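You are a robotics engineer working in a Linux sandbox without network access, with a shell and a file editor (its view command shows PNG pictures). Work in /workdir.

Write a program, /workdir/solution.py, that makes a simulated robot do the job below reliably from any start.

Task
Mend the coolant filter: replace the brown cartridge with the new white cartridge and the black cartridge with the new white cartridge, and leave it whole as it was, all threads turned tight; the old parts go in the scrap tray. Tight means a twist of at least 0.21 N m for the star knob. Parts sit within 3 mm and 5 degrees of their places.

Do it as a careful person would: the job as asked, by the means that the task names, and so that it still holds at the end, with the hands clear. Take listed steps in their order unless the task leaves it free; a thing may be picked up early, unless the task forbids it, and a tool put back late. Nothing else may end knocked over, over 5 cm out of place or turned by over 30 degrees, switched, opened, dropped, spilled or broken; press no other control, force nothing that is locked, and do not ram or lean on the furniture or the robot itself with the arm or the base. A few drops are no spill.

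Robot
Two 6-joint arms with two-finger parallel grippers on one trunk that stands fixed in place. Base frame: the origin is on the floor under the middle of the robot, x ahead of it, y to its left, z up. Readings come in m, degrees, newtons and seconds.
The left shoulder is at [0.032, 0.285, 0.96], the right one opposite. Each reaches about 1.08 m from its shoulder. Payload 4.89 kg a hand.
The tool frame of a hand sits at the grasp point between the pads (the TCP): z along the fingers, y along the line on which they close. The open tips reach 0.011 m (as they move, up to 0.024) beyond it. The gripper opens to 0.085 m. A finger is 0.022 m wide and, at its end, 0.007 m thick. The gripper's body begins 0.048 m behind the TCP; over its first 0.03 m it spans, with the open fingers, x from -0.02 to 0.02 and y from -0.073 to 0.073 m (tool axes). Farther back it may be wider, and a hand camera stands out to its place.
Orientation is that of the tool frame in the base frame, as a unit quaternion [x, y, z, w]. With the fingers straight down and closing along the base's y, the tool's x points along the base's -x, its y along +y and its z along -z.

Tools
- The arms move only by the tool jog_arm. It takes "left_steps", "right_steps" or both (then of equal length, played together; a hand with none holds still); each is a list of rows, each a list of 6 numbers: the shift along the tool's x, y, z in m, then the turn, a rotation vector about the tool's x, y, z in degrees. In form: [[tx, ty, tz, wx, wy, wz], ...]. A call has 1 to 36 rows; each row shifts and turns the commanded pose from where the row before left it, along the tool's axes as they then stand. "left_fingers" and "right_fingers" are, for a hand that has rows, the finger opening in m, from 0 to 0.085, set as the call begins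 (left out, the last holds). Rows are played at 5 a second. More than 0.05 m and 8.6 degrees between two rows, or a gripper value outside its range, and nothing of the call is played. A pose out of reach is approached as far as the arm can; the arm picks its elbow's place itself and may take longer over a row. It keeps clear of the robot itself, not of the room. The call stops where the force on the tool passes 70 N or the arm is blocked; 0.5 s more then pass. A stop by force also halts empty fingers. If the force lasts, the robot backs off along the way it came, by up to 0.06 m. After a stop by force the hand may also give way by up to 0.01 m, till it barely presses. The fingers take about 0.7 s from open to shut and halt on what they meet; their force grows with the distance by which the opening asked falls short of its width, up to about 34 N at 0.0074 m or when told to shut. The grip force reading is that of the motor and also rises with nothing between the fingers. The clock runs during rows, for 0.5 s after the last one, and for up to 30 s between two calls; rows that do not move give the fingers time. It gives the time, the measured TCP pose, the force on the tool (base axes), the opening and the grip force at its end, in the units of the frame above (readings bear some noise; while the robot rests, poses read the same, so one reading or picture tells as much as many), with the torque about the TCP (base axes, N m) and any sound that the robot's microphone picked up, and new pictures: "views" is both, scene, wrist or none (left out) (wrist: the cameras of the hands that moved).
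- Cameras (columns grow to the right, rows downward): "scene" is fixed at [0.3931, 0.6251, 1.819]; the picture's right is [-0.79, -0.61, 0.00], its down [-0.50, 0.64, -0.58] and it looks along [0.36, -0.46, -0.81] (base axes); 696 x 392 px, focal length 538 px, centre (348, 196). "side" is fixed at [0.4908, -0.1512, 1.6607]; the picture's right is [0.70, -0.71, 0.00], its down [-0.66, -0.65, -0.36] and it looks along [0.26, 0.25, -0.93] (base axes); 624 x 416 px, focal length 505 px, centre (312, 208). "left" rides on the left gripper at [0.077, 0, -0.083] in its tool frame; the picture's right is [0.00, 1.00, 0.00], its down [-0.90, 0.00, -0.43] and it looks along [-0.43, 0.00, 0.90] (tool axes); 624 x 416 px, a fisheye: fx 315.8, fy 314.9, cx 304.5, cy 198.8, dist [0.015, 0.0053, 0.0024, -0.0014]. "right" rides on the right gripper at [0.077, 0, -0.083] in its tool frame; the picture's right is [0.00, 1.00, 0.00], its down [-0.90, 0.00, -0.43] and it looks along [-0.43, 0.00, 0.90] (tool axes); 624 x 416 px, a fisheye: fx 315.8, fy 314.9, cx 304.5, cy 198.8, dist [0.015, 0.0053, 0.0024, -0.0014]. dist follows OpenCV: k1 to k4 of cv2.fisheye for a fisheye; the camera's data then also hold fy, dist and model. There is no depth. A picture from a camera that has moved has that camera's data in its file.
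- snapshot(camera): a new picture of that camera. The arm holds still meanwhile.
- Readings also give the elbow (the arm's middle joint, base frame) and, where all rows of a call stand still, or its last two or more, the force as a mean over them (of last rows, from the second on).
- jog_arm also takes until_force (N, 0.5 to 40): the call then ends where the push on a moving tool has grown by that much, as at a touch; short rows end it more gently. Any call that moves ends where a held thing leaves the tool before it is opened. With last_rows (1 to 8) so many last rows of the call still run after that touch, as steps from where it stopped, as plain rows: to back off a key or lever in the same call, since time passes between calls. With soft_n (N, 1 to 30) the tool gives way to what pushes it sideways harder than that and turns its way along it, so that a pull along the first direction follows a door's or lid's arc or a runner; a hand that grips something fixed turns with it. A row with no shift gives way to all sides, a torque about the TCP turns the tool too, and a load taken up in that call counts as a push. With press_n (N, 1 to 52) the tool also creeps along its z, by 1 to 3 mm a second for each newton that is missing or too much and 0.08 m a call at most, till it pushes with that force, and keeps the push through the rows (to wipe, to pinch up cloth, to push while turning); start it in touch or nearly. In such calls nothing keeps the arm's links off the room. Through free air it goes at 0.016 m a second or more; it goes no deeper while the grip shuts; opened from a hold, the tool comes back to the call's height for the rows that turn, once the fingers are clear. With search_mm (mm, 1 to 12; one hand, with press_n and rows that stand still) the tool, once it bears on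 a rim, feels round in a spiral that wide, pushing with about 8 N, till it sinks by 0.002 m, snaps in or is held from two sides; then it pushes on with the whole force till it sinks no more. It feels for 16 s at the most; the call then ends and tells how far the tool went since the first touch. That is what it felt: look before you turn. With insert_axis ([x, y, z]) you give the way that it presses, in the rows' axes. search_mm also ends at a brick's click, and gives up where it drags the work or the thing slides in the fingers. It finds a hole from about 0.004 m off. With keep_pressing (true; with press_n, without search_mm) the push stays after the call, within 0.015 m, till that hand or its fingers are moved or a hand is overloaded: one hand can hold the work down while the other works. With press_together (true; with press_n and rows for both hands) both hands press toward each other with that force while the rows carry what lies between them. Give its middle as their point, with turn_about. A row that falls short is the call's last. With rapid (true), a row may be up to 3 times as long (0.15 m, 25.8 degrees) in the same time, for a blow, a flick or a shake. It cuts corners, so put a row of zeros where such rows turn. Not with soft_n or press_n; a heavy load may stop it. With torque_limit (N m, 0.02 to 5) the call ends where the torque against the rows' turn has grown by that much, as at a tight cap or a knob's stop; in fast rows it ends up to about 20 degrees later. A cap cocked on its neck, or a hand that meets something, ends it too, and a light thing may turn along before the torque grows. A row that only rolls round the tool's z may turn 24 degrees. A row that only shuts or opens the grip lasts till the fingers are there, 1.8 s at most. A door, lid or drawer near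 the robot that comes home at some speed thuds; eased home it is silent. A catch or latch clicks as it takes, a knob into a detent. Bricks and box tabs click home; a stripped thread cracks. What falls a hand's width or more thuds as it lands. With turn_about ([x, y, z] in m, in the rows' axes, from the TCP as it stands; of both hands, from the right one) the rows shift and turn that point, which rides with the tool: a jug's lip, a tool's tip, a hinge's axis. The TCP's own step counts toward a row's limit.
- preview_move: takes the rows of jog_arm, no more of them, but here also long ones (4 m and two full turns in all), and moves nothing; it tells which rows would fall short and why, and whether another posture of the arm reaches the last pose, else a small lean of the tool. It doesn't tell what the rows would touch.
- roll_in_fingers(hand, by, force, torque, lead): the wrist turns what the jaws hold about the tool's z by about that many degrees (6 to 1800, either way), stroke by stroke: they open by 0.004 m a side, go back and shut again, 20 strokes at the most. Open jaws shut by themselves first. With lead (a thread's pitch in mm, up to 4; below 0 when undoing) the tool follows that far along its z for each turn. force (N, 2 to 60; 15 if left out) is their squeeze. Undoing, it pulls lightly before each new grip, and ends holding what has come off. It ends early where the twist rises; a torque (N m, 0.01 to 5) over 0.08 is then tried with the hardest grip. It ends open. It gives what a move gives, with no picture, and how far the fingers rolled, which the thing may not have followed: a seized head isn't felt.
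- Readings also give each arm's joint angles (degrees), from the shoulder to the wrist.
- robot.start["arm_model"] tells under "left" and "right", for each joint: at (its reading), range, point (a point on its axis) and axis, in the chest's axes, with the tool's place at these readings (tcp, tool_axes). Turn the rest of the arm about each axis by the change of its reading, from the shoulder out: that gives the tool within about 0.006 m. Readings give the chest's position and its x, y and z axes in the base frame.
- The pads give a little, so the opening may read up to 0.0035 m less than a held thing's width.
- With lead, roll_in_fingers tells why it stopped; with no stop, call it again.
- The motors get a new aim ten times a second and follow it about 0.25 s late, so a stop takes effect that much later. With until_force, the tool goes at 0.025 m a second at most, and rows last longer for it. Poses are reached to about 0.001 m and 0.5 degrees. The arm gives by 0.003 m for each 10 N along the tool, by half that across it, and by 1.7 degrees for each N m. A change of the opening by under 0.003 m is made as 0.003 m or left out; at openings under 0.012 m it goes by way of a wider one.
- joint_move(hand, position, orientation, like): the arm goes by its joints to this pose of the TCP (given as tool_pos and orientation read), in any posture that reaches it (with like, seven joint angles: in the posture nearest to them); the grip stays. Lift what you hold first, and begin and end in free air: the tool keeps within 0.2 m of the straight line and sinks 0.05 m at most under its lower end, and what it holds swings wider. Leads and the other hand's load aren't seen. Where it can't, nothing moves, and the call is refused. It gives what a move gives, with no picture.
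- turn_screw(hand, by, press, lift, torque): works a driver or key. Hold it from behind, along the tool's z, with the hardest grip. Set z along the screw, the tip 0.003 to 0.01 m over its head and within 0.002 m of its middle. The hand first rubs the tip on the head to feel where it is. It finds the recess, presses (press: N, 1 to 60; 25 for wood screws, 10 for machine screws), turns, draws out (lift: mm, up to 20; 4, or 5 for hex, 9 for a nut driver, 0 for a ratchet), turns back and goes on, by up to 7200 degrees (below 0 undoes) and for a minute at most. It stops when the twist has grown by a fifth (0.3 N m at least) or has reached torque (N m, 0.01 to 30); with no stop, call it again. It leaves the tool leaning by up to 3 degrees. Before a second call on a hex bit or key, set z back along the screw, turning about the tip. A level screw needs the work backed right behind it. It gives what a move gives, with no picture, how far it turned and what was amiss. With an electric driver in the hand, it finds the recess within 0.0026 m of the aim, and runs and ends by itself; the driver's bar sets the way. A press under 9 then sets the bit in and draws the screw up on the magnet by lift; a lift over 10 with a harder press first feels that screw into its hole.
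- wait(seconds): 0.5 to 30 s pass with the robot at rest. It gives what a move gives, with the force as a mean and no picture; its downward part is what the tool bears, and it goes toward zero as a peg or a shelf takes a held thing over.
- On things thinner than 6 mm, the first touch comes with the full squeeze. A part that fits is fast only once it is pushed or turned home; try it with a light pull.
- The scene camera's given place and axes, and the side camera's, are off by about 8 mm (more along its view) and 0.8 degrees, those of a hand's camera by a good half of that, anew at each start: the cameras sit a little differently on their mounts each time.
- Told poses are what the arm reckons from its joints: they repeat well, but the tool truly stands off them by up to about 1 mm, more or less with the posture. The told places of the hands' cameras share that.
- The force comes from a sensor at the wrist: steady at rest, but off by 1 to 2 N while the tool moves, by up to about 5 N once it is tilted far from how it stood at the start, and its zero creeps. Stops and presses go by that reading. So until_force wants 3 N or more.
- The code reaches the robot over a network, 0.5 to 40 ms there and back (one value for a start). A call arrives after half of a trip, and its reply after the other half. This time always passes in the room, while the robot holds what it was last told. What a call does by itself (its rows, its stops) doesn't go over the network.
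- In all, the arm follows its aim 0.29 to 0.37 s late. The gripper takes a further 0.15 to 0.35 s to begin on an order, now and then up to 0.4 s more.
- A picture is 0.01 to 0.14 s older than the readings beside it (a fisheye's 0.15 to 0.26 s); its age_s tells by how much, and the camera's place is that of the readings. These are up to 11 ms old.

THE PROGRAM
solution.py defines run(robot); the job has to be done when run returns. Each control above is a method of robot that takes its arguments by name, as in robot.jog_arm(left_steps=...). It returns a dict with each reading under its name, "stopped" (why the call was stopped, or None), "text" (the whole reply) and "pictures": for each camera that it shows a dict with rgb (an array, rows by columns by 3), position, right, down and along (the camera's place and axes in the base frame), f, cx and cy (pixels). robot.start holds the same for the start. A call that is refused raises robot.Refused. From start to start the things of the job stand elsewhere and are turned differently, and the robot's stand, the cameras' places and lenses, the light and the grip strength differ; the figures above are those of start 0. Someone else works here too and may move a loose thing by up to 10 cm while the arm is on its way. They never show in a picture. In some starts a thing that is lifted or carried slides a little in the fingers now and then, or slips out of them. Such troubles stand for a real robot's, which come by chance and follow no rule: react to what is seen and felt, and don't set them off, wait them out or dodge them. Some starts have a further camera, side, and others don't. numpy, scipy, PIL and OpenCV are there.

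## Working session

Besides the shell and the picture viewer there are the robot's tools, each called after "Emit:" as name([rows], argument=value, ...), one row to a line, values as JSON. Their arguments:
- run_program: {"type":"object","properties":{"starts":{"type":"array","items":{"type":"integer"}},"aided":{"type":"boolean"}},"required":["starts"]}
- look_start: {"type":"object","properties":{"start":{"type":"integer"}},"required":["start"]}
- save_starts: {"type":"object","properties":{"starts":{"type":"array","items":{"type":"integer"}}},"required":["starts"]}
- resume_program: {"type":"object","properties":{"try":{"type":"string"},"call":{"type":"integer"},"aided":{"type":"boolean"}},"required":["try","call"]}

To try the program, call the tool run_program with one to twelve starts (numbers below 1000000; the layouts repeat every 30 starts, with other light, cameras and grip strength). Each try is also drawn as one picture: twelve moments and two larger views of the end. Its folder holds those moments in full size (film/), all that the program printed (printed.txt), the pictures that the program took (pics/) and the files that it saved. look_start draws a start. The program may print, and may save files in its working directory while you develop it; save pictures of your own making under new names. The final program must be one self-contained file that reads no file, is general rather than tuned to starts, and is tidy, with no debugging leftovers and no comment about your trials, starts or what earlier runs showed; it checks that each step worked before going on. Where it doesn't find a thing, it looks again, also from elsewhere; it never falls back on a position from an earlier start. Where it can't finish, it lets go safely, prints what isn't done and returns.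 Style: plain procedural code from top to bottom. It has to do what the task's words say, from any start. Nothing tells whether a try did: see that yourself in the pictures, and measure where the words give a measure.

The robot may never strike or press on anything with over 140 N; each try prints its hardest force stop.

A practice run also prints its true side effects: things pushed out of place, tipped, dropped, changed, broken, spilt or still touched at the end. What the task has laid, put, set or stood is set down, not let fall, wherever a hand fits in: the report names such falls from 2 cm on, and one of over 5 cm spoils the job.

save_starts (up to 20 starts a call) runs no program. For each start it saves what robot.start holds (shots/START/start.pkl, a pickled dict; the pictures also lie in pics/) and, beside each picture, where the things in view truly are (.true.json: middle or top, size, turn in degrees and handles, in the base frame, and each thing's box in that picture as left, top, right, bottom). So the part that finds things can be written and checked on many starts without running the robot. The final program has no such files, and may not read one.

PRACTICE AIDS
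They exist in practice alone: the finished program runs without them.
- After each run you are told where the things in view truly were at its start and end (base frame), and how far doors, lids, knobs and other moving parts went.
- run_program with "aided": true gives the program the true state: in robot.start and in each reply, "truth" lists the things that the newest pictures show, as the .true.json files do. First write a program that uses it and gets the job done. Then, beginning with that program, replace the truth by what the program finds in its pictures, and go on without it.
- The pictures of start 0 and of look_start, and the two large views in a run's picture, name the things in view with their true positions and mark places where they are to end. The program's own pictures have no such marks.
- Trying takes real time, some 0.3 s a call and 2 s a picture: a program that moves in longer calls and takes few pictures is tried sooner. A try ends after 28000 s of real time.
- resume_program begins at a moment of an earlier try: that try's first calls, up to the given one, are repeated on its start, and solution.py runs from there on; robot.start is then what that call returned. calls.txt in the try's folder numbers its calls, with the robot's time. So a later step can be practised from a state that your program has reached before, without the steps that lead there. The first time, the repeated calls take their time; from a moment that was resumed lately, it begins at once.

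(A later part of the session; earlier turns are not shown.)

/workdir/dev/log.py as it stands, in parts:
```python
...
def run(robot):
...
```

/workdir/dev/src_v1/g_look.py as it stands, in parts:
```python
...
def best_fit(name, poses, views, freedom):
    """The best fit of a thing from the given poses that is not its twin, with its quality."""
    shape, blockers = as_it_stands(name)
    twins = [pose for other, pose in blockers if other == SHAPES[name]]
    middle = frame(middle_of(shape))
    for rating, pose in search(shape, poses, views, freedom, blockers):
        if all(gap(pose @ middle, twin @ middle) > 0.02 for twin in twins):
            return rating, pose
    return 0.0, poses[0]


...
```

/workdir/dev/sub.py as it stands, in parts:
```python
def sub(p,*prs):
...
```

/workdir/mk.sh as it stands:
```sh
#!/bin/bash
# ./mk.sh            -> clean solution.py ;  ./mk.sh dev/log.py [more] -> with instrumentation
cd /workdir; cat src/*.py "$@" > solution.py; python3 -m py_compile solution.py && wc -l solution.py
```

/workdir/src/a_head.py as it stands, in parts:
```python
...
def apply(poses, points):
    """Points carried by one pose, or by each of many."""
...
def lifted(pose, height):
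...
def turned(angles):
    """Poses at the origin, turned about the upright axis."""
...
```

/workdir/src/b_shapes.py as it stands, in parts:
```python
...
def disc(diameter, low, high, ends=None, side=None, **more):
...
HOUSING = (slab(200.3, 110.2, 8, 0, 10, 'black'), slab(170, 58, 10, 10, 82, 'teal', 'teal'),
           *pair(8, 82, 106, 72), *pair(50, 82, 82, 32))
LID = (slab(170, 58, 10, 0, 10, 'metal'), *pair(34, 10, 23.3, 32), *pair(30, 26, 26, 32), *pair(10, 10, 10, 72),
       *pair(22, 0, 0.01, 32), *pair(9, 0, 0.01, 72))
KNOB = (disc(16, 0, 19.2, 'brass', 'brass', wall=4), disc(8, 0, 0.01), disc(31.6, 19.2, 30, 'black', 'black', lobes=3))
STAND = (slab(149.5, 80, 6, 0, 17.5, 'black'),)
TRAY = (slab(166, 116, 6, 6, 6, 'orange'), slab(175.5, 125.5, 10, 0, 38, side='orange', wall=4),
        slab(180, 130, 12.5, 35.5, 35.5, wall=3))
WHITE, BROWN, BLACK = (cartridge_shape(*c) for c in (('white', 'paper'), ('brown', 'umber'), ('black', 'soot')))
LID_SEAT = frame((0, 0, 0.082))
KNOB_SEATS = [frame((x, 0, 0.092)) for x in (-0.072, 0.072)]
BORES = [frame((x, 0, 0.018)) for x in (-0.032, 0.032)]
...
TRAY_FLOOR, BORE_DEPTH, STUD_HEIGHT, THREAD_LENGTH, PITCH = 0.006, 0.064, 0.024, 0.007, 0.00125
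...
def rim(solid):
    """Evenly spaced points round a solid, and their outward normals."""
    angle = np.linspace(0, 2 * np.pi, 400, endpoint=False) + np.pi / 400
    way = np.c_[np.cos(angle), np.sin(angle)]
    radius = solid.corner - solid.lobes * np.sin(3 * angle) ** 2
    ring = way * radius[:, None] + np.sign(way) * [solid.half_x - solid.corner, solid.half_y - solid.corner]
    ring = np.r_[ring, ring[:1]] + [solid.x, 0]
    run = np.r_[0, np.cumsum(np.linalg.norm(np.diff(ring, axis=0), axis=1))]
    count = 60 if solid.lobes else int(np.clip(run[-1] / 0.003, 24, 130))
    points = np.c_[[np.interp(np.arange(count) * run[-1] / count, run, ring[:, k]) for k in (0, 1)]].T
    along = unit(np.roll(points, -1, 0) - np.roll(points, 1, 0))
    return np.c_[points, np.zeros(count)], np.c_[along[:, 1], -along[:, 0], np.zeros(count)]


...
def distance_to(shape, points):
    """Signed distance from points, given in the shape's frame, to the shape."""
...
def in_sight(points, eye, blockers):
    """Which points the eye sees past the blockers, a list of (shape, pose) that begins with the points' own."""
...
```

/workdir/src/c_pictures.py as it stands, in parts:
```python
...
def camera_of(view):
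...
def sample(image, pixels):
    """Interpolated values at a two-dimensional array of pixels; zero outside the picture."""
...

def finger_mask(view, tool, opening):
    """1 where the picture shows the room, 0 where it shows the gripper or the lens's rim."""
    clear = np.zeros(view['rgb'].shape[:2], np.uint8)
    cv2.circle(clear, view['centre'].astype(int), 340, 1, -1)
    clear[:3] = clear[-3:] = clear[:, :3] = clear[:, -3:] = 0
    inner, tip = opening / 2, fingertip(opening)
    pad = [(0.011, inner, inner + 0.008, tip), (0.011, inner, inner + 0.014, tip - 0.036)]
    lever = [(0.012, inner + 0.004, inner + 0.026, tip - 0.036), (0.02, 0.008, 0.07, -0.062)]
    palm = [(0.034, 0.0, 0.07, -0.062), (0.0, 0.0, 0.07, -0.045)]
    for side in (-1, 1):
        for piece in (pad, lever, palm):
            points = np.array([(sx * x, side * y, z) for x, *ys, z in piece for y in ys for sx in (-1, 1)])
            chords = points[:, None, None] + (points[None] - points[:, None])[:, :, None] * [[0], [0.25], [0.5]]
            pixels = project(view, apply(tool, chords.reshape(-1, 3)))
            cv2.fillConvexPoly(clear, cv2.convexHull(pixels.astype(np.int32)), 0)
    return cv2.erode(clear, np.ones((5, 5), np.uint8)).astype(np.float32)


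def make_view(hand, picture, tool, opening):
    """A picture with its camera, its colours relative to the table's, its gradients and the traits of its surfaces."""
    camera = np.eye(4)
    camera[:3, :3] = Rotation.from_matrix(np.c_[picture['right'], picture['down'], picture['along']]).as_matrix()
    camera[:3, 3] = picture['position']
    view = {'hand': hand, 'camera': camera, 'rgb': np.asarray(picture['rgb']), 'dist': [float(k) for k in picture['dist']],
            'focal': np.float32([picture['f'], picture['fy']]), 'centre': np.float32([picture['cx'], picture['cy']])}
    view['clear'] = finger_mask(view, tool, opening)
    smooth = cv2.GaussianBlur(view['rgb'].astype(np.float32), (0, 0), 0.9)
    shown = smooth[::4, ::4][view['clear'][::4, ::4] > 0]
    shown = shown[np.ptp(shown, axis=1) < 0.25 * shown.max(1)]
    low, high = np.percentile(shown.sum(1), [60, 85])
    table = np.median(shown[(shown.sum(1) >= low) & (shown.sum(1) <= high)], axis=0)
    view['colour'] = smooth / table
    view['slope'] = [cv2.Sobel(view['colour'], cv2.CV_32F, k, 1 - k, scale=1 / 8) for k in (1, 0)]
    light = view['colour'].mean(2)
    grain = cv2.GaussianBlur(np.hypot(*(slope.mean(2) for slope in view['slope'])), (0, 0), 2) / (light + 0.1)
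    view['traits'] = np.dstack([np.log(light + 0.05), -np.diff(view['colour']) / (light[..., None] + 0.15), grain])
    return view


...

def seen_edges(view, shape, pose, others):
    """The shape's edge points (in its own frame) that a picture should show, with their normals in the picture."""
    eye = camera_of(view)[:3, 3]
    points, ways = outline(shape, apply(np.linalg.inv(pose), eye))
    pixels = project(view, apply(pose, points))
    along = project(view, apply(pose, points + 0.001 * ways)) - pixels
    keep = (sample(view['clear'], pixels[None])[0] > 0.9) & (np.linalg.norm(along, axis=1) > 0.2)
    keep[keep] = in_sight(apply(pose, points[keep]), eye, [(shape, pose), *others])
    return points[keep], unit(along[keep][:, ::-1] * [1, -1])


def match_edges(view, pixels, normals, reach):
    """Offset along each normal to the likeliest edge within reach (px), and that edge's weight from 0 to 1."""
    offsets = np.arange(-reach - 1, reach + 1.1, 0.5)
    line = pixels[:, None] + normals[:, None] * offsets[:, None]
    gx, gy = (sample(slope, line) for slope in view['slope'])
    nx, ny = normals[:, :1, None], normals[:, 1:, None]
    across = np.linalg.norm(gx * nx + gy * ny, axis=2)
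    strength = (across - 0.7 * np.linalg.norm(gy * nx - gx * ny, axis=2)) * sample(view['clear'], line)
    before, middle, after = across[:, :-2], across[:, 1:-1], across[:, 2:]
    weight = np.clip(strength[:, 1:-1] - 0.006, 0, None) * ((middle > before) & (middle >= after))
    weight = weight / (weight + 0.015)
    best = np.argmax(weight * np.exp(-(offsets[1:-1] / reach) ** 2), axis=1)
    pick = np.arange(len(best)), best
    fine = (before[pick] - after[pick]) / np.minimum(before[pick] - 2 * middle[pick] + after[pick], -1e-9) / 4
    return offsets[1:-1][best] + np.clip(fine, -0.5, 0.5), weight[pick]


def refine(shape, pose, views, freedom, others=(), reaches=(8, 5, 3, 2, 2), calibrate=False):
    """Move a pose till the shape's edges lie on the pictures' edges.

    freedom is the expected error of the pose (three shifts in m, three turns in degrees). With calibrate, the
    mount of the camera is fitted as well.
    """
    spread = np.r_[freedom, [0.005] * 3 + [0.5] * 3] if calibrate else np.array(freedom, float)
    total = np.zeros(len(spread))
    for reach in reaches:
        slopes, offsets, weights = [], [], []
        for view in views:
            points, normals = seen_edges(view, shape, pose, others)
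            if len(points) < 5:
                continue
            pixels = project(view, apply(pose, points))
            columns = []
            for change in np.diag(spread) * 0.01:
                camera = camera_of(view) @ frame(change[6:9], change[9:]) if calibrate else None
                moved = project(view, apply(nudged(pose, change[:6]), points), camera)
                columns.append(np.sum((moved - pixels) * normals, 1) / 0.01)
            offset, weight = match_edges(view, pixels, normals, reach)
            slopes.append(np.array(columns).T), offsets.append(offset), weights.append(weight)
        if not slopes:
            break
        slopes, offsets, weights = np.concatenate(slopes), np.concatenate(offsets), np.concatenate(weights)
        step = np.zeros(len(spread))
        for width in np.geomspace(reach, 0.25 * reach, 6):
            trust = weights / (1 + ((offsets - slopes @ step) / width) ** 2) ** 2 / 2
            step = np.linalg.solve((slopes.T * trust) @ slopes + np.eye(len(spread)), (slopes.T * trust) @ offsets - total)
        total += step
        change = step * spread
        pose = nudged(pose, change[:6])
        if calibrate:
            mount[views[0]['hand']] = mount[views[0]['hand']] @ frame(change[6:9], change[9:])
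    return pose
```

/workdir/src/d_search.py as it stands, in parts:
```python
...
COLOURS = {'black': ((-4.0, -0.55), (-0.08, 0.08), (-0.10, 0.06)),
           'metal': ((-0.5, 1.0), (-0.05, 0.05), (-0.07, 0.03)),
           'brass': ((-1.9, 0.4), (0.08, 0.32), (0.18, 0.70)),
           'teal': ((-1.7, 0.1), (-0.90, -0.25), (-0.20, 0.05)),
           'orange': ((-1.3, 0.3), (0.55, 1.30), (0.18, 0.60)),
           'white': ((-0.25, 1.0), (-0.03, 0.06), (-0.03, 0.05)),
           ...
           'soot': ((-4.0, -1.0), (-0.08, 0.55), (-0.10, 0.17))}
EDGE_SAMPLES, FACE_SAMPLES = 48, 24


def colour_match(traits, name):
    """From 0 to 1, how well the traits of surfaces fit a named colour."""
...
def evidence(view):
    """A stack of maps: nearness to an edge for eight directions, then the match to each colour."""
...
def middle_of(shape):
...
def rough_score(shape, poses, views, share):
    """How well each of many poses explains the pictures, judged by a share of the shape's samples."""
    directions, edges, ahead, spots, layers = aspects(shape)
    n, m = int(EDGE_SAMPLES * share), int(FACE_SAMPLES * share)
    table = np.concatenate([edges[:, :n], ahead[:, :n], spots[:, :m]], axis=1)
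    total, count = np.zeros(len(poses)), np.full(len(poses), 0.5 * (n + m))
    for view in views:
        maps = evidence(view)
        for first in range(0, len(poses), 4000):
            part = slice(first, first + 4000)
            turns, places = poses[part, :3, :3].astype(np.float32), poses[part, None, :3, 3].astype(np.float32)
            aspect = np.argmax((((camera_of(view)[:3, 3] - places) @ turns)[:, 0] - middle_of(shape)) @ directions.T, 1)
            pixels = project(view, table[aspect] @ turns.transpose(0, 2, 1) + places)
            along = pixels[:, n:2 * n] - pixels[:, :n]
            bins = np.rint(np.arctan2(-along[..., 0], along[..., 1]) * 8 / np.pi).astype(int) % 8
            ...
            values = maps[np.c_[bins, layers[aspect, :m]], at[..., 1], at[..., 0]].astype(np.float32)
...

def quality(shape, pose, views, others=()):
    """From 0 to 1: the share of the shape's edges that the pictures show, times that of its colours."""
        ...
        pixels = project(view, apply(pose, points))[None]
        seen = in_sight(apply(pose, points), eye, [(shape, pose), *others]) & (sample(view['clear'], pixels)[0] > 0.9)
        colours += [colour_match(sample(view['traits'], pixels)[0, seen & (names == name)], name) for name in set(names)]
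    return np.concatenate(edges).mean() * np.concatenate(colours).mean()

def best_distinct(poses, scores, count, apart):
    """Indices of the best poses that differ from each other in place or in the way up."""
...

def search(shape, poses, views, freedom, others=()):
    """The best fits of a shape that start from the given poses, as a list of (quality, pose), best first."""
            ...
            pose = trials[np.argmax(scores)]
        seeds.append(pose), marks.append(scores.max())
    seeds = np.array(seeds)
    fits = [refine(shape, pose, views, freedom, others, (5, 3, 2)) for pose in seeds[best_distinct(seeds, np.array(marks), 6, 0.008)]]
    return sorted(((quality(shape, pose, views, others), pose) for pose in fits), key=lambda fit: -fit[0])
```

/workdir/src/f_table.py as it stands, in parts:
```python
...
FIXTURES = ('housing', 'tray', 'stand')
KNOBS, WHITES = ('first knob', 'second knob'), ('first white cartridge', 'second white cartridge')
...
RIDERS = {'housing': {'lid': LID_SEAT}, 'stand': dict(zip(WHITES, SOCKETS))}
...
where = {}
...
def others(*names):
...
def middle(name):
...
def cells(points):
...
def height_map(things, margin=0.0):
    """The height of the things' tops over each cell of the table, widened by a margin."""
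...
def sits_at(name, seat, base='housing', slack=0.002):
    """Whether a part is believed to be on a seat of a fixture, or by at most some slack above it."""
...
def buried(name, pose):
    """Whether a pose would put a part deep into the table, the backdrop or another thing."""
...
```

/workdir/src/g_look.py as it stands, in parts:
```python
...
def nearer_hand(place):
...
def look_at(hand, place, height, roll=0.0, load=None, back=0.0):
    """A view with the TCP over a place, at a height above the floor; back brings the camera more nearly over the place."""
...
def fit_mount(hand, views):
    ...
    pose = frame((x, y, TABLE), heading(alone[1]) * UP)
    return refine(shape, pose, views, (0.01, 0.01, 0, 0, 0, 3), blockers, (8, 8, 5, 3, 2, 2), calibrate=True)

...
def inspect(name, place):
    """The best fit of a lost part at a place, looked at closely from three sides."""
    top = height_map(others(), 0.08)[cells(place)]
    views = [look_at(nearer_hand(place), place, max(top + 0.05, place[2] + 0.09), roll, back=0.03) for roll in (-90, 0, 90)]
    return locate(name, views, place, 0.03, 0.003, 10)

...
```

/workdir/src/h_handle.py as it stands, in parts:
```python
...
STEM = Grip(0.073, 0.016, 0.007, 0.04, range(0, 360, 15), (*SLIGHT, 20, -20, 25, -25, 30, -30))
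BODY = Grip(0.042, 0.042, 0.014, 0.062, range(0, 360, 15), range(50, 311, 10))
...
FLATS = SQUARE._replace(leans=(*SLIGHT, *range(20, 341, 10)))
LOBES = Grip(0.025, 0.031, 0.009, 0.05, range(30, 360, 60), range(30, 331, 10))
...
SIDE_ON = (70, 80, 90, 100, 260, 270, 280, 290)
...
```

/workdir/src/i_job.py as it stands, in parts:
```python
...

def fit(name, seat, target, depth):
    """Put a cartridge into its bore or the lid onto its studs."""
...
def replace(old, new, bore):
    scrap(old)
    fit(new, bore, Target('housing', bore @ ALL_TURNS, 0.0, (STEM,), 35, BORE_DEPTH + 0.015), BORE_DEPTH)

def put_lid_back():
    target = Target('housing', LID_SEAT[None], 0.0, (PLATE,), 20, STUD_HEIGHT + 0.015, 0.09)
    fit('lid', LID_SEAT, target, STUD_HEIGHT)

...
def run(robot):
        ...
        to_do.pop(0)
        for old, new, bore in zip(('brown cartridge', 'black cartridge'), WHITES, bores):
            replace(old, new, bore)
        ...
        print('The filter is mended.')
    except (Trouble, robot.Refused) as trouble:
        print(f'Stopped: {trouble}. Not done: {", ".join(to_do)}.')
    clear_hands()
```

```bash
cd /workdir && cp -r src dev/src_v2 && ./mk.sh && cat dev/lint.py dev/sub.py && python3 dev/lint.py | grep -v "unused local"; awk 'length>120 {print FILENAME": "FNR": "length": "$0}' src/*.py; python3 -c "import pyflakes" ; python3 -c "import pycodestyle"
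```

```text
1572 solution.py
import ast,builtins,glob,re
src=''.join(open(f).read() for f in sorted(glob.glob('/workdir/src/*.py')))
import symtable
top=symtable.symtable(src,'s','exec'); G={s.get_name() for s in top.get_symbols() if s.is_assigned() or s.is_imported() or s.is_namespace()}
used=set()
def walk(t):
    for s in t.get_symbols():
        if s.is_referenced() and (s.is_global() or t is top):
            used.add(s.get_name())
            if s.get_name() not in G and not hasattr(builtins,s.get_name()): print('UNDEFINED',s.get_name(),'in',t.get_name())
        if t is not top and s.is_local() and s.get_name() in G: print('shadow',s.get_name(),'in',t.get_name())
        if t is not top and s.is_local() and not s.is_referenced() and s.get_name() not in ('_','.0') and not any(s.get_name() in c.get_identifiers() for c in t.get_children()): print('unused local',s.get_name(),'in',t.get_name())
    for c in t.get_children(): walk(c)
walk(top); print('unused',G-used-{'run'}); print('long',[(i+1,len(l)) for i,l in enumerate(src.split('\n')) if len(l)>120].__len__())
def sub(p,*prs):
    p='/workdir/src/'+p; s=open(p).read()
    for a,b in prs:
        assert a in s,(p,a); s=s.replace(a,b)
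    open(p,'w').write(s)
shadow turn in frame
shadow height in lifted
shadow x in slab
shadow x in pair
shadow run in rim
shadow tool in finger_mask
shadow x in finger_mask
shadow z in finger_mask
shadow tool in make_view
shadow others in seen_edges
shadow line in match_edges
shadow middle in match_edges
shadow others in refine
shadow calibrate in refine
shadow height in aspects
shadow turn in aspects
shadow others in quality
shadow others in search
shadow fit in lambda
shadow swing in posture
shadow turn in move
shadow heights in height_map
shadow heights in sunk
shadow heights in wrist_sunk
shadow heights in laid_out
shadow z in hand_points
shadow x in hand_points
shadow height in look_at
shadow fit in best_fit
shadow x in fit_mount
shadow height in calibrate
shadow height in seats_for
shadow turn in seats_for
shadow fit in lambda
shadow fit in lambda
shadow grip in grasps
shadow turn in grasps
shadow grip in strain
shadow heights in strain
shadow height in genexpr
shadow heights in plan
shadow grip in plan
shadow height in lift_clear
shadow height in pick_up
shadow height in set_down
shadow grip in turn_lid_over
unused {'SIDE_ON'}
long 24
src/b_shapes.py: 20: 122:     return disc(42, 0, 4.5, cap), disc(41.2, 4.5, 59.5, side=pleats), disc(42, 59.5, 63.5, cap), disc(15.7, 63.5, 82, cap)
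src/b_shapes.py: 89: 121:         seen &= distance_to(shape, apply(np.linalg.inv(pose), rays)).min(1) > (0.003 if k and shape == TRAY else -0.0004)
src/c_pictures.py: 54: 123:     view = {'hand': hand, 'camera': camera, 'rgb': np.asarray(picture['rgb']), 'dist': [float(k) for k in picture['dist']],
src/c_pictures.py: 128: 123:             step = np.linalg.solve((slopes.T * trust) @ slopes + np.eye(len(spread)), (slopes.T * trust) @ offsets - total)
src/d_search.py: 20: 121:                for trait, (low, high), slack in zip(np.moveaxis(traits, -1, 0), COLOURS[name], (0.2, 0.05, 0.05, 0.006)))
src/d_search.py: 62: 121:     return directions, edges, (edges + 0.002 * ways).astype(np.float32), spots, 8 + np.vectorize([*COLOURS].index)(names)
src/d_search.py: 80: 124:             at = np.clip(np.c_['1', pixels[:, :n], pixels[:, 2 * n:]] + 0.5, 0, np.array(maps.shape[:0:-1]) - 1).astype(int)
src/d_search.py: 99: 121:         colours += [colour_match(sample(view['traits'], pixels)[0, seen & (names == name)], name) for name in set(names)]
src/d_search.py: 130: 134:     fits = [refine(shape, pose, views, freedom, others, (5, 3, 2)) for pose in seeds[best_distinct(seeds, np.array(marks), 6, 0.008)]]
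src/f_table.py: 5: 123: SHAPES = {'housing': HOUSING, 'tray': TRAY, 'stand': STAND, 'lid': LID, 'brown cartridge': BROWN, 'black cartridge': BLACK,
src/f_table.py: 70: 127:     """Each orientation at each grid point round a centre, let down onto the things; if flat, onto what is under its middle."""
src/f_table.py: 112: 121:     return cv2.morphologyEx(np.uint8(under | (patches > 0) & (contact[patches] > 100)), cv2.MORPH_CLOSE, np.ones((7, 7)))
src/f_table.py: 125: 126:     """A height map that takes all wide unknown ground behind the housing for a board that leans away, as the leaflet does."""
src/f_table.py: 182: 125:             depth = np.where(np.linalg.norm(local[:, :2] - hollow[:2, 3], axis=1) < 0.025, hollow[2, 3] - local[:, 2], depth)
src/g_look.py: 3: 123: SURVEY = [(0.78, 0.18), (0.78, -0.18), (0.62, 0.1), (0.62, -0.15), (0.86, 0.28), (0.86, -0.28), (0.72, 0.42), (0.88, 0.05)]
src/g_look.py: 63: 123:     """A view with the TCP over a place, at a height above the floor; back brings the camera more nearly over the place."""
src/g_look.py: 72: 122:     riders = {part: seat for part, seat in RIDERS.get(name, {}).items() if part not in where or sits_at(part, seat, name)}
src/g_look.py: 79: 122:     fits = [fit for fit in search(shape, poses, views, freedom, blockers) if name in FIXTURES or not buried(name, fit[1])]
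src/g_look.py: 145: 125:         return [where['housing'] @ lifted(seat, height) @ turn for seat in KNOB_SEATS for height in (0, 0.003, THREAD_LENGTH)
src/g_look.py: 170: 124:     views = [look_at(nearer_hand(place), place, max(top + 0.05, place[2] + 0.09), roll, back=0.03) for roll in (-90, 0, 90)]
src/h_handle.py: 28: 121: CRAMPED = {grip: [grip._replace(height=height, opening=grip.width + 0.01, leans=SIDE_ON, cost=4.0) for height in heights]
src/h_handle.py: 205: 122:     """Carry a part to near its goal and aim afresh from there. Returns the hold and the goal, or None if it is let go."""
src/i_job.py: 115: 129:         brown, black = ([quality(shape, where['housing'] @ bore, views, others()) for bore in BORES] for shape in (BROWN, BLACK))
src/i_job.py: 118: 122:             where['brown cartridge'], where['black cartridge'] = (where['housing'] @ BORES[k] for k in (first, 1 - first))Traceback (most recent call last):
  File "<string>", line 1, in <module>
    import pyflakes
ModuleNotFoundError: No module named 'pyflakes'
Traceback (most recent call last):
  File "<string>", line 1, in <module>
    import pycodestyle
ModuleNotFoundError: No module named 'pycodestyle'
```

```bash
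cd /workdir && cat dev/log.py dev/drop.py dev/shove.py
```

```text
# ---- DEV instrumentation
import pickle as _pk, time as _time, functools as _ft, traceback as _tb
_D = {'n': 0, 'depth': 0, 'calls': 0}
def _t(): return f"{link['reply'].get('t', 0):6.1f} c{_D['calls']} " + '.' * _D['depth']
def _ps(p): return f"[{p[0,3]:.4f} {p[1,3]:.4f} {p[2,3]:.4f} y{heading(p):.1f} t{tilt(p):.1f}]"
def _s(a):
    if isinstance(a, np.ndarray): return _ps(a) if a.shape == (4, 4) else (str(a.round(4)) if a.size < 7 else f'<{len(a)}>')
    if isinstance(a, Hold): return f'{a.hand[0]}:{a.grip.width}:{_ps(a.pose)}'
    if isinstance(a, Target): return f'T:{a.base}:{len(a.poses)}'
    if isinstance(a, dict): return f"v{a.get('id')}"
    if isinstance(a, (list, tuple)): return '(' + ','.join(_s(x) for x in a[:3]) + ')' if not (len(a) and isinstance(a[0], (Solid, Grip))) else 'shape'
    if isinstance(a, float): return f'{a:.4f}'
    return '' if callable(a) else str(a)
def _truth(name):
    key = {'first knob': 'knob', 'second knob': 'knob', WHITES[0]: 'white', WHITES[1]: 'white'}.get(name, name)
    ts = [t for t in _D.get('truth', []) if key in t['name'] and 'centre' in t]
    if not ts or name not in where: return ''
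    m = apply(where[name], UP * {KNOB: 0.0155, LID: 0.013, HOUSING: 0.053, TRAY: 0.019, STAND: 0.009}.get(SHAPES[name], 0.041))
    t = min(ts, key=lambda t: np.linalg.norm(m - t['centre']))
    return f" ERR {((m - t['centre']) * 1000).round(1)} Ty{t['yaw']} Tt{t['tilt']}"
def _wrap(n, enter=False):
    f = globals()[n]
    def g(*a, **k):
        if enter: print(_t(), '>', n, *map(_s, a), flush=True); _D['depth'] += 1
        _D['q'] = []; t0 = _time.process_time()
        try: r = f(*a, **k)
        finally:
            if enter: _D['depth'] -= 1
        nm = a[0] if a and isinstance(a[0], str) and a[0] in SHAPES else None
        if not enter or r is not None and n != 'survey': print(_t(), '<' if enter else '', n, *([] if enter else [_s(x) for x in a[:2]]), '=', _s(r), (_ps(where[nm]) + _truth(nm)) if nm in where and n not in ('plan','best_fit') else '', 'q', *_D['q'][:4], f'cpu{_time.process_time() - t0:.1f}', flush=True)
        return r
    globals()[n] = g
_q = quality
def quality(*a, **k):
    r = _q(*a, **k); _D.setdefault('q', []).append(f'{r:.2f}'); return r
_look = look
def look(hand):
    v = _look(hand); _D['n'] += 1; v['id'] = _D['n']; r = link['reply']; _D['truth'] = r.get('truth', [])
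    _pk.dump({**r, 'where': dict(where), 'mount': dict(mount)}, open(f"v{_D['n']:03d}.pkl", 'wb'))
    return v
_play = play
def play(hand, rows, fingers=None, **o):
    w0 = reading(hand, 'gripper_width'); r = _play(hand, rows, fingers, **o); _D['calls'] += (len(rows) + 35) // 36; R = link['reply']
    extra = [l for l in R['text'].split('\n') if not l.startswith(('left', 'right', 'chest', 't:', 'stopped', 'truth', 'pic', 'taken')) and l.strip() and 'views' not in o]
    if r or extra or (o and 'views' not in o) or _D.get('loud'):
        print(_t(), hand[0], len(rows), {k: v for k, v in o.items() if k != 'insert_axis'}, _ps(tool(hand)), 'F', reading(hand, 'force'), 'Tz', reading(hand, 'ft_torque')[2], 'w', reading(hand, 'gripper_width'), (r or '')[:100], *[e[:200] for e in extra], flush=True)
    return r
_pull = pull
def pull(hand): _D['calls'] += 1; return _pull(hand)
for _n in 'survey calibrate inspect find take carry set_down put_on_table take_off scrap fit screw_on insert is_seated tighten run_up run_down'.split(): _wrap(_n, True)
for _n in 'confirm best_fit plan grip_as_seen pull lower lift_clear'.split(): _wrap(_n)
_run = run
def run(robot):
    import sys, io
    class Tee(io.TextIOBase):
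        def write(s, x): _f.write(x); _f.flush(); return len(x)
    _f = open('log.txt', 'w'); old = sys.stdout; sys.stdout = Tee()
    try: _run(robot)
    except Exception: _tb.print_exc(file=sys.stdout); old.write(_tb.format_exc()[-500:])
    finally: sys.stdout = old
    L = open('log.txt').read().split('\n')
    print(*[l[:110] for l in L if l and not l.lstrip()[:1].isdigit()][-6:], sep=' | ')

# ---- DEV forced drops
_R = {'rng': None, 'done': {}, 'armed': None, 'P': 0.45}
_travel = travel
def travel(hand, goal, load=None, **o):
    if _R['rng'] is None: _R['rng'] = np.random.default_rng(int(_time.time() * 1000) % 100000)
    n = _R['done'].get(load, 0)
    if load and n < (2 if load in KNOBS or load == 'lid' else 1) and gap(goal, tool(hand)) > 0.04 and _R['rng'].random() < _R['P']:
        _R['done'][load] = n + 1
        for other in out_at_work - {hand}: withdraw(other)
        _R['armed'] = load
    return _travel(hand, goal, load, **o)
_play2 = play
def play(hand, rows, fingers=None, **o):
    if not _R['armed']: return _play2(hand, rows, fingers, **o)
    name, _R['armed'] = _R['armed'], None
    k = int(_R['rng'].uniform(0.05, 0.8) * len(rows)); w = reading(hand, 'gripper_width')
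    if k: _play2(hand, rows[:k])
    r = _play2(hand, rows[k:k + 4], min(w + 0.012, 0.085))
    print(_t(), 'FORCED DROP', name, _ps(tool(hand)), flush=True)
    _play2(hand, [STILL], 0.0)
    return 'dropped'

# ---- DEV: make believe that a thing was moved, by moving the belief instead
_S = {'rng': np.random.default_rng(int(_time.time() * 1000) % 100000), 'n': 0}
def _shove(name):
    rng = _S['rng']
    mine = [p for p in where if p == name or (name in FIXTURES and p not in FIXTURES and rides_on(p, name))]
    H = height_map(others(*mine), 0.012); T = known_table(); T[:front_edge()] = 0
    for _ in range(200):
        a, d = rng.uniform(0, 6.28), rng.uniform(0.03, 0.1)
        pose = nudged(where[name], np.r_[d * np.cos(a), d * np.sin(a), 0, 0, 0, rng.uniform(-20, 20)])
        c = cells(apply(pose, hull_of(SHAPES[name])))
        if H[c].max() < TABLE + 0.001 and T[c].min() > 0:
            relocate(name, pose); _S['n'] += 1
            print(_t(), 'SHOVED', name, round(d, 3), flush=True); return pose
def _base(name): return next((b for b in FIXTURES if rides_on(name, b)), name)
_take = take
def take(name, hold):
    if _S['rng'].random() < 0.22 and _S['n'] < 5: _shove(_base(name))
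    return _take(name, hold)
_carry = carry
def carry(name, hold, target):
    if target.base and _S['rng'].random() < 0.2 and _S['n'] < 5: _shove(target.base)
    r = _carry(name, hold, target)
    if r and target.base and _S['rng'].random() < 0.15 and _S['n'] < 5:
        before = where[target.base]; pose = _shove(target.base)
        if pose is not None:
            print(_t(), 'LATE'); goal = where[target.base] @ np.linalg.inv(before) @ r[1]
            _travel0(hold.hand, lifted(goal @ r[0].pose, target.above), name)
            return r[0], goal
    return r
_travel0 = travel
```

```bash
cd /workdir && cat > /tmp/ed.py <<'EOF'
exec(open('/workdir/dev/sub.py').read())
sub('b_shapes.py',
("""    return disc(42, 0, 4.5, cap), disc(41.2, 4.5, 59.5, side=pleats), disc(42, 59.5, 63.5, cap), disc(15.7, 63.5, 82, cap)
""","""    body = disc(42, 0, 4.5, cap), disc(41.2, 4.5, 59.5, side=pleats), disc(42, 59.5, 63.5, cap)
    return *body, disc(15.7, 63.5, 82, cap)
"""),
("""    run = np.r_[0, np.cumsum(np.linalg.norm(np.diff(ring, axis=0), axis=1))]
    count = 60 if solid.lobes else int(np.clip(run[-1] / 0.003, 24, 130))
    points = np.c_[[np.interp(np.arange(count) * run[-1] / count, run, ring[:, k]) for k in (0, 1)]].T
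""","""    arc = np.r_[0, np.cumsum(np.linalg.norm(np.diff(ring, axis=0), axis=1))]
    count = 60 if solid.lobes else int(np.clip(arc[-1] / 0.003, 24, 130))
    points = np.c_[[np.interp(np.arange(count) * arc[-1] / count, arc, ring[:, k]) for k in (0, 1)]].T
"""),
("""        seen &= distance_to(shape, apply(np.linalg.inv(pose), rays)).min(1) > (0.003 if k and shape == TRAY else -0.0004)
""","""        margin = 0.003 if k and shape == TRAY else -0.0004
        seen &= distance_to(shape, apply(np.linalg.inv(pose), rays)).min(1) > margin
"""))
sub('c_pictures.py',
("def finger_mask(view, tool, opening):","def finger_mask(view, tool_pose, opening):"),
("apply(tool, chords.reshape(-1, 3))","apply(tool_pose, chords.reshape(-1, 3))"),
("def make_view(hand, picture, tool, opening):","def make_view(hand, picture, tool_pose, opening):"),
("finger_mask(view, tool, opening)\n","finger_mask(view, tool_pose, opening)\n"),
("""    view = {'hand': hand, 'camera': camera, 'rgb': np.asarray(picture['rgb']), 'dist': [float(k) for k in picture['dist']],
            'focal': np.float32([picture['f'], picture['fy']]), 'centre': np.float32([picture['cx'], picture['cy']])}
""","""    view = {'hand': hand, 'camera': camera, 'rgb': np.asarray(picture['rgb']),
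            'focal': np.float32([picture['f'], picture['fy']]), 'centre': np.float32([picture['cx'], picture['cy']]),
            'dist': [float(k) for k in picture['dist']]}
"""),
("def seen_edges(view, shape, pose, others):","def seen_edges(view, shape, pose, blockers):"),
("[(shape, pose), *others]","[(shape, pose), *blockers]"),
("""    line = pixels[:, None] + normals[:, None] * offsets[:, None]
    gx, gy = (sample(slope, line) for slope in view['slope'])""","""    probes = pixels[:, None] + normals[:, None] * offsets[:, None]
    gx, gy = (sample(slope, probes) for slope in view['slope'])"""),
("sample(view['clear'], line)","sample(view['clear'], probes)"),
("before, middle, after = across","before, here, after = across"),
("((middle > before) & (middle >= after))","((here > before) & (here >= after))"),
("2 * middle[pick]","2 * here[pick]"),
("freedom, others=(), reaches=(8, 5, 3, 2, 2), calibrate=False):","freedom, blockers=(), reaches=(8, 5, 3, 2, 2), with_mount=False):"),
("three turns in degrees). With calibrate, the","three turns in degrees). If asked, the"),
("[0.5] * 3] if calibrate else","[0.5] * 3] if with_mount else"),
("seen_edges(view, shape, pose, others)","seen_edges(view, shape, pose, blockers)"),
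("change[9:]) if calibrate else None","change[9:]) if with_mount else None"),
("        if calibrate:\n","        if with_mount:\n"),
("""            slopes.append(np.array(columns).T), offsets.append(offset), weights.append(weight)
""","""            slopes.append(np.array(columns).T)
            offsets.append(offset)
            weights.append(weight)
"""),
("""            trust = weights / (1 + ((offsets - slopes @ step) / width) ** 2) ** 2 / 2
            step = np.linalg.solve((slopes.T * trust) @ slopes + np.eye(len(spread)), (slopes.T * trust) @ offsets - total)
""","""            trusted = slopes.T * (weights / (1 + ((offsets - slopes @ step) / width) ** 2) ** 2 / 2)
            step = np.linalg.solve(trusted @ slopes + np.eye(len(spread)), trusted @ offsets - total)
"""))
sub('d_search.py',
("EDGE_SAMPLES, FACE_SAMPLES = 48, 24\n","COLOUR_SLACK = (0.2, 0.05, 0.05, 0.006)\nEDGE_SAMPLES, FACE_SAMPLES = 48, 24\n"),
("COLOURS[name], (0.2, 0.05, 0.05, 0.006)))","COLOURS[name], COLOUR_SLACK))"),
("""    return directions, edges, (edges + 0.002 * ways).astype(np.float32), spots, 8 + np.vectorize([*COLOURS].index)(names)
""","""    layers = 8 + np.vectorize([*COLOURS].index)(names)
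    return directions, edges, (edges + 0.002 * ways).astype(np.float32), spots, layers
"""),
("""        maps = evidence(view)
""","""        maps = evidence(view)
        last_pixel = np.array(maps.shape[:0:-1]) - 1
"""),
("""            aspect = np.argmax((((camera_of(view)[:3, 3] - places) @ turns)[:, 0] - middle_of(shape)) @ directions.T, 1)
""","""            eyes = ((camera_of(view)[:3, 3] - places) @ turns)[:, 0]
            aspect = np.argmax((eyes - middle_of(shape)) @ directions.T, 1)
"""),
("+ 0.5, 0, np.array(maps.shape[:0:-1]) - 1).astype(int)","+ 0.5, 0, last_pixel).astype(int)"),
("def quality(shape, pose, views, others=()):","def quality(shape, pose, views, blockers=()):"),
("seen_edges(view, shape, pose, others)","seen_edges(view, shape, pose, blockers)"),
("""        seen = in_sight(apply(pose, points), eye, [(shape, pose), *others]) & (sample(view['clear'], pixels)[0] > 0.9)
        colours += [colour_match(sample(view['traits'], pixels)[0, seen & (names == name)], name) for name in set(names)]
""","""        seen = in_sight(apply(pose, points), eye, [(shape, pose), *blockers])
        seen &= sample(view['clear'], pixels)[0] > 0.9
        traits = sample(view['traits'], pixels)[0]
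        colours += [colour_match(traits[seen & (names == name)], name) for name in set(names)]
"""),
("def search(shape, poses, views, freedom, others=()):","def search(shape, poses, views, freedom, blockers=()):"),
("""        seeds.append(pose), marks.append(scores.max())
""","""        seeds.append(pose)
        marks.append(scores.max())
"""),
("""    fits = [refine(shape, pose, views, freedom, others, (5, 3, 2)) for pose in seeds[best_distinct(seeds, np.array(marks), 6, 0.008)]]
    return sorted(((quality(shape, pose, views, others), pose) for pose in fits), key=lambda fit: -fit[0])
""","""    seeds = seeds[best_distinct(seeds, np.array(marks), 6, 0.008)]
    fits = [refine(shape, pose, views, freedom, blockers, (5, 3, 2)) for pose in seeds]
    return sorted(((quality(shape, pose, views, blockers), pose) for pose in fits), key=lambda fit: -fit[0])
"""))
sub('f_table.py',
("""SHAPES = {'housing': HOUSING, 'tray': TRAY, 'stand': STAND, 'lid': LID, 'brown cartridge': BROWN, 'black cartridge': BLACK,
          **dict.fromkeys(KNOBS, KNOB), **dict.fromkeys(WHITES, WHITE)}
""","""OLD_ONES = ('brown cartridge', 'black cartridge')
SHAPES = {'housing': HOUSING, 'tray': TRAY, 'stand': STAND, 'lid': LID, **dict(zip(OLD_ONES, (BROWN, BLACK))),
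          **dict.fromkeys(KNOBS, KNOB), **dict.fromkeys(WHITES, WHITE)}
"""),
('''    """Each orientation at each grid point round a centre, let down onto the things; if flat, onto what is under its middle."""
''','''    """Each orientation at each grid point round a centre, let down onto the things.

    If flat, it is let down onto what lies under its middle.
    """
'''),
("""    return cv2.morphologyEx(np.uint8(under | (patches > 0) & (contact[patches] > 100)), cv2.MORPH_CLOSE, np.ones((7, 7)))
""","""    joined = (patches > 0) & (contact[patches] > 100)
    return cv2.morphologyEx(np.uint8(under | joined), cv2.MORPH_CLOSE, np.ones((7, 7)))
"""),
('"""A height map that takes all wide unknown ground behind the housing for a board that leans away, as the leaflet does."""',
 '"""A height map that takes all wide unknown ground behind the housing for an upright board that leans away."""'),
("""            depth = np.where(np.linalg.norm(local[:, :2] - hollow[:2, 3], axis=1) < 0.025, hollow[2, 3] - local[:, 2], depth)
""","""            inside = np.linalg.norm(local[:, :2] - hollow[:2, 3], axis=1) < 0.025
            depth = np.where(inside, hollow[2, 3] - local[:, 2], depth)
"""))
sub('g_look.py',
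("""SURVEY = [(0.78, 0.18), (0.78, -0.18), (0.62, 0.1), (0.62, -0.15), (0.86, 0.28), (0.86, -0.28), (0.72, 0.42), (0.88, 0.05)]
""","""SURVEY = [(0.78, 0.18), (0.78, -0.18), (0.62, 0.1), (0.62, -0.15),
          (0.86, 0.28), (0.86, -0.28), (0.72, 0.42), (0.88, 0.05)]
"""),
('"""A view with the TCP over a place, at a height above the floor; back brings the camera more nearly over the place."""',
 '"""A view with the TCP over a place, at a height above the floor; back brings the camera more nearly over it."""'),
("""    riders = {part: seat for part, seat in RIDERS.get(name, {}).items() if part not in where or sits_at(part, seat, name)}
""","""    riders = {part: seat for part, seat in RIDERS.get(name, {}).items()
              if part not in where or sits_at(part, seat, name)}
"""),
("""    fits = [fit for fit in search(shape, poses, views, freedom, blockers) if name in FIXTURES or not buried(name, fit[1])]
    return fits[0] if fits else (0.0, poses[0])
""","""    for rating, pose in search(shape, poses, views, freedom, blockers):
        if name in FIXTURES or not buried(name, pose):
            return rating, pose
    return 0.0, poses[0]
"""),
("calibrate=True)","with_mount=True)"),
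("""        return [where['housing'] @ lifted(seat, height) @ turn for seat in KNOB_SEATS for height in (0, 0.003, THREAD_LENGTH)
                for turn in turned(range(0, 60, 12))]
""","""        return [where['housing'] @ lifted(seat, height) @ turn for seat in KNOB_SEATS
                for height in (0, 0.003, THREAD_LENGTH) for turn in turned(range(0, 60, 12))]
"""),
("""    top = height_map(others(), 0.08)[cells(place)]
    views = [look_at(nearer_hand(place), place, max(top + 0.05, place[2] + 0.09), roll, back=0.03) for roll in (-90, 0, 90)]
""","""    height = max(height_map(others(), 0.08)[cells(place)] + 0.05, place[2] + 0.09)
    views = [look_at(nearer_hand(place), place, height, roll, back=0.03) for roll in (-90, 0, 90)]
"""))
sub('h_handle.py',
("""CRAMPED = {grip: [grip._replace(height=height, opening=grip.width + 0.01, leans=SIDE_ON, cost=4.0) for height in heights]
           for grip, heights in ((FLATS, (0.025, 0.019, 0.014)), (LOBES, (0.025, 0.019, 0.014)), (STEM, (0.078,)),
                                 (BODY, (0.015, 0.032, 0.05)))}
""","""CRAMPED = {grip: [grip._replace(height=z, opening=grip.width + 0.01, leans=SIDE_ON, cost=4.0) for z in levels]
           for grip, levels in ((FLATS, (0.025, 0.019, 0.014)), (LOBES, (0.025, 0.019, 0.014)), (STEM, (0.078,)),
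                                (BODY, (0.015, 0.032, 0.05)))}
"""),
('"""Carry a part to near its goal and aim afresh from there. Returns the hold and the goal, or None if it is let go."""',
 '"""Carry a part to near its goal and aim afresh. Returns the hold and the goal, or None if it is let go."""'))
sub('i_job.py',
("""        brown, black = ([quality(shape, where['housing'] @ bore, views, others()) for bore in BORES] for shape in (BROWN, BLACK))
""","""        seats = where['housing'] @ np.array(BORES)
        brown, black = ([quality(shape, seat, views, others()) for seat in seats] for shape in (BROWN, BLACK))
"""),
("""            where['brown cartridge'], where['black cartridge'] = (where['housing'] @ BORES[k] for k in (first, 1 - first))
""","""            where.update(zip(OLD_ONES, (seats[first], seats[1 - first])))
"""),
("def fit(name, seat, target, depth):","def install(name, seat, target, depth):"),
("    fit(new, bore,","    install(new, bore,"),
("    fit('lid', LID_SEAT","    install('lid', LID_SEAT"),
("zip(('brown cartridge', 'black cartridge'), WHITES, bores)","zip(OLD_ONES, WHITES, bores)"))
EOF
python3 /tmp/ed.py && sed -i 's/ scrap fit screw_on/ scrap install screw_on/' dev/log.py && ./mk.sh && python3 dev/lint.py | grep -v "unused local" | grep -v -E "shadow (turn|height|heights|x|z|grip|swing) "; awk 'length>120 {print FILENAME": "FNR": "length": "$0}' src/*.py; grep -n "calibrate=\|others=" dev/*.py | head
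```

```text
1596 solution.py
shadow levels in outline
shadow levels in hand_points
unused {'SIDE_ON'}
long 0
dev/lib.py:12:def draw(v,items,sc=3,crop=None,others=()):
```

```bash
cd /workdir && cat > /tmp/ed.py <<'EOF'
exec(open('/workdir/dev/sub.py').read())
sub('i_job.py',("    except (Trouble, robot.Refused) as trouble:\n","    except (Trouble, robot.Refused, LookupError, ValueError, np.linalg.LinAlgError) as trouble:\n"))
EOF
python3 /tmp/ed.py && ./mk.sh dev/log.py && df -h /workdir | tail -1 && du -sh runs
```

```text
1660 solution.py
/dev/vda        252G  7.1G   75G   9% /
5.6G	runs
```

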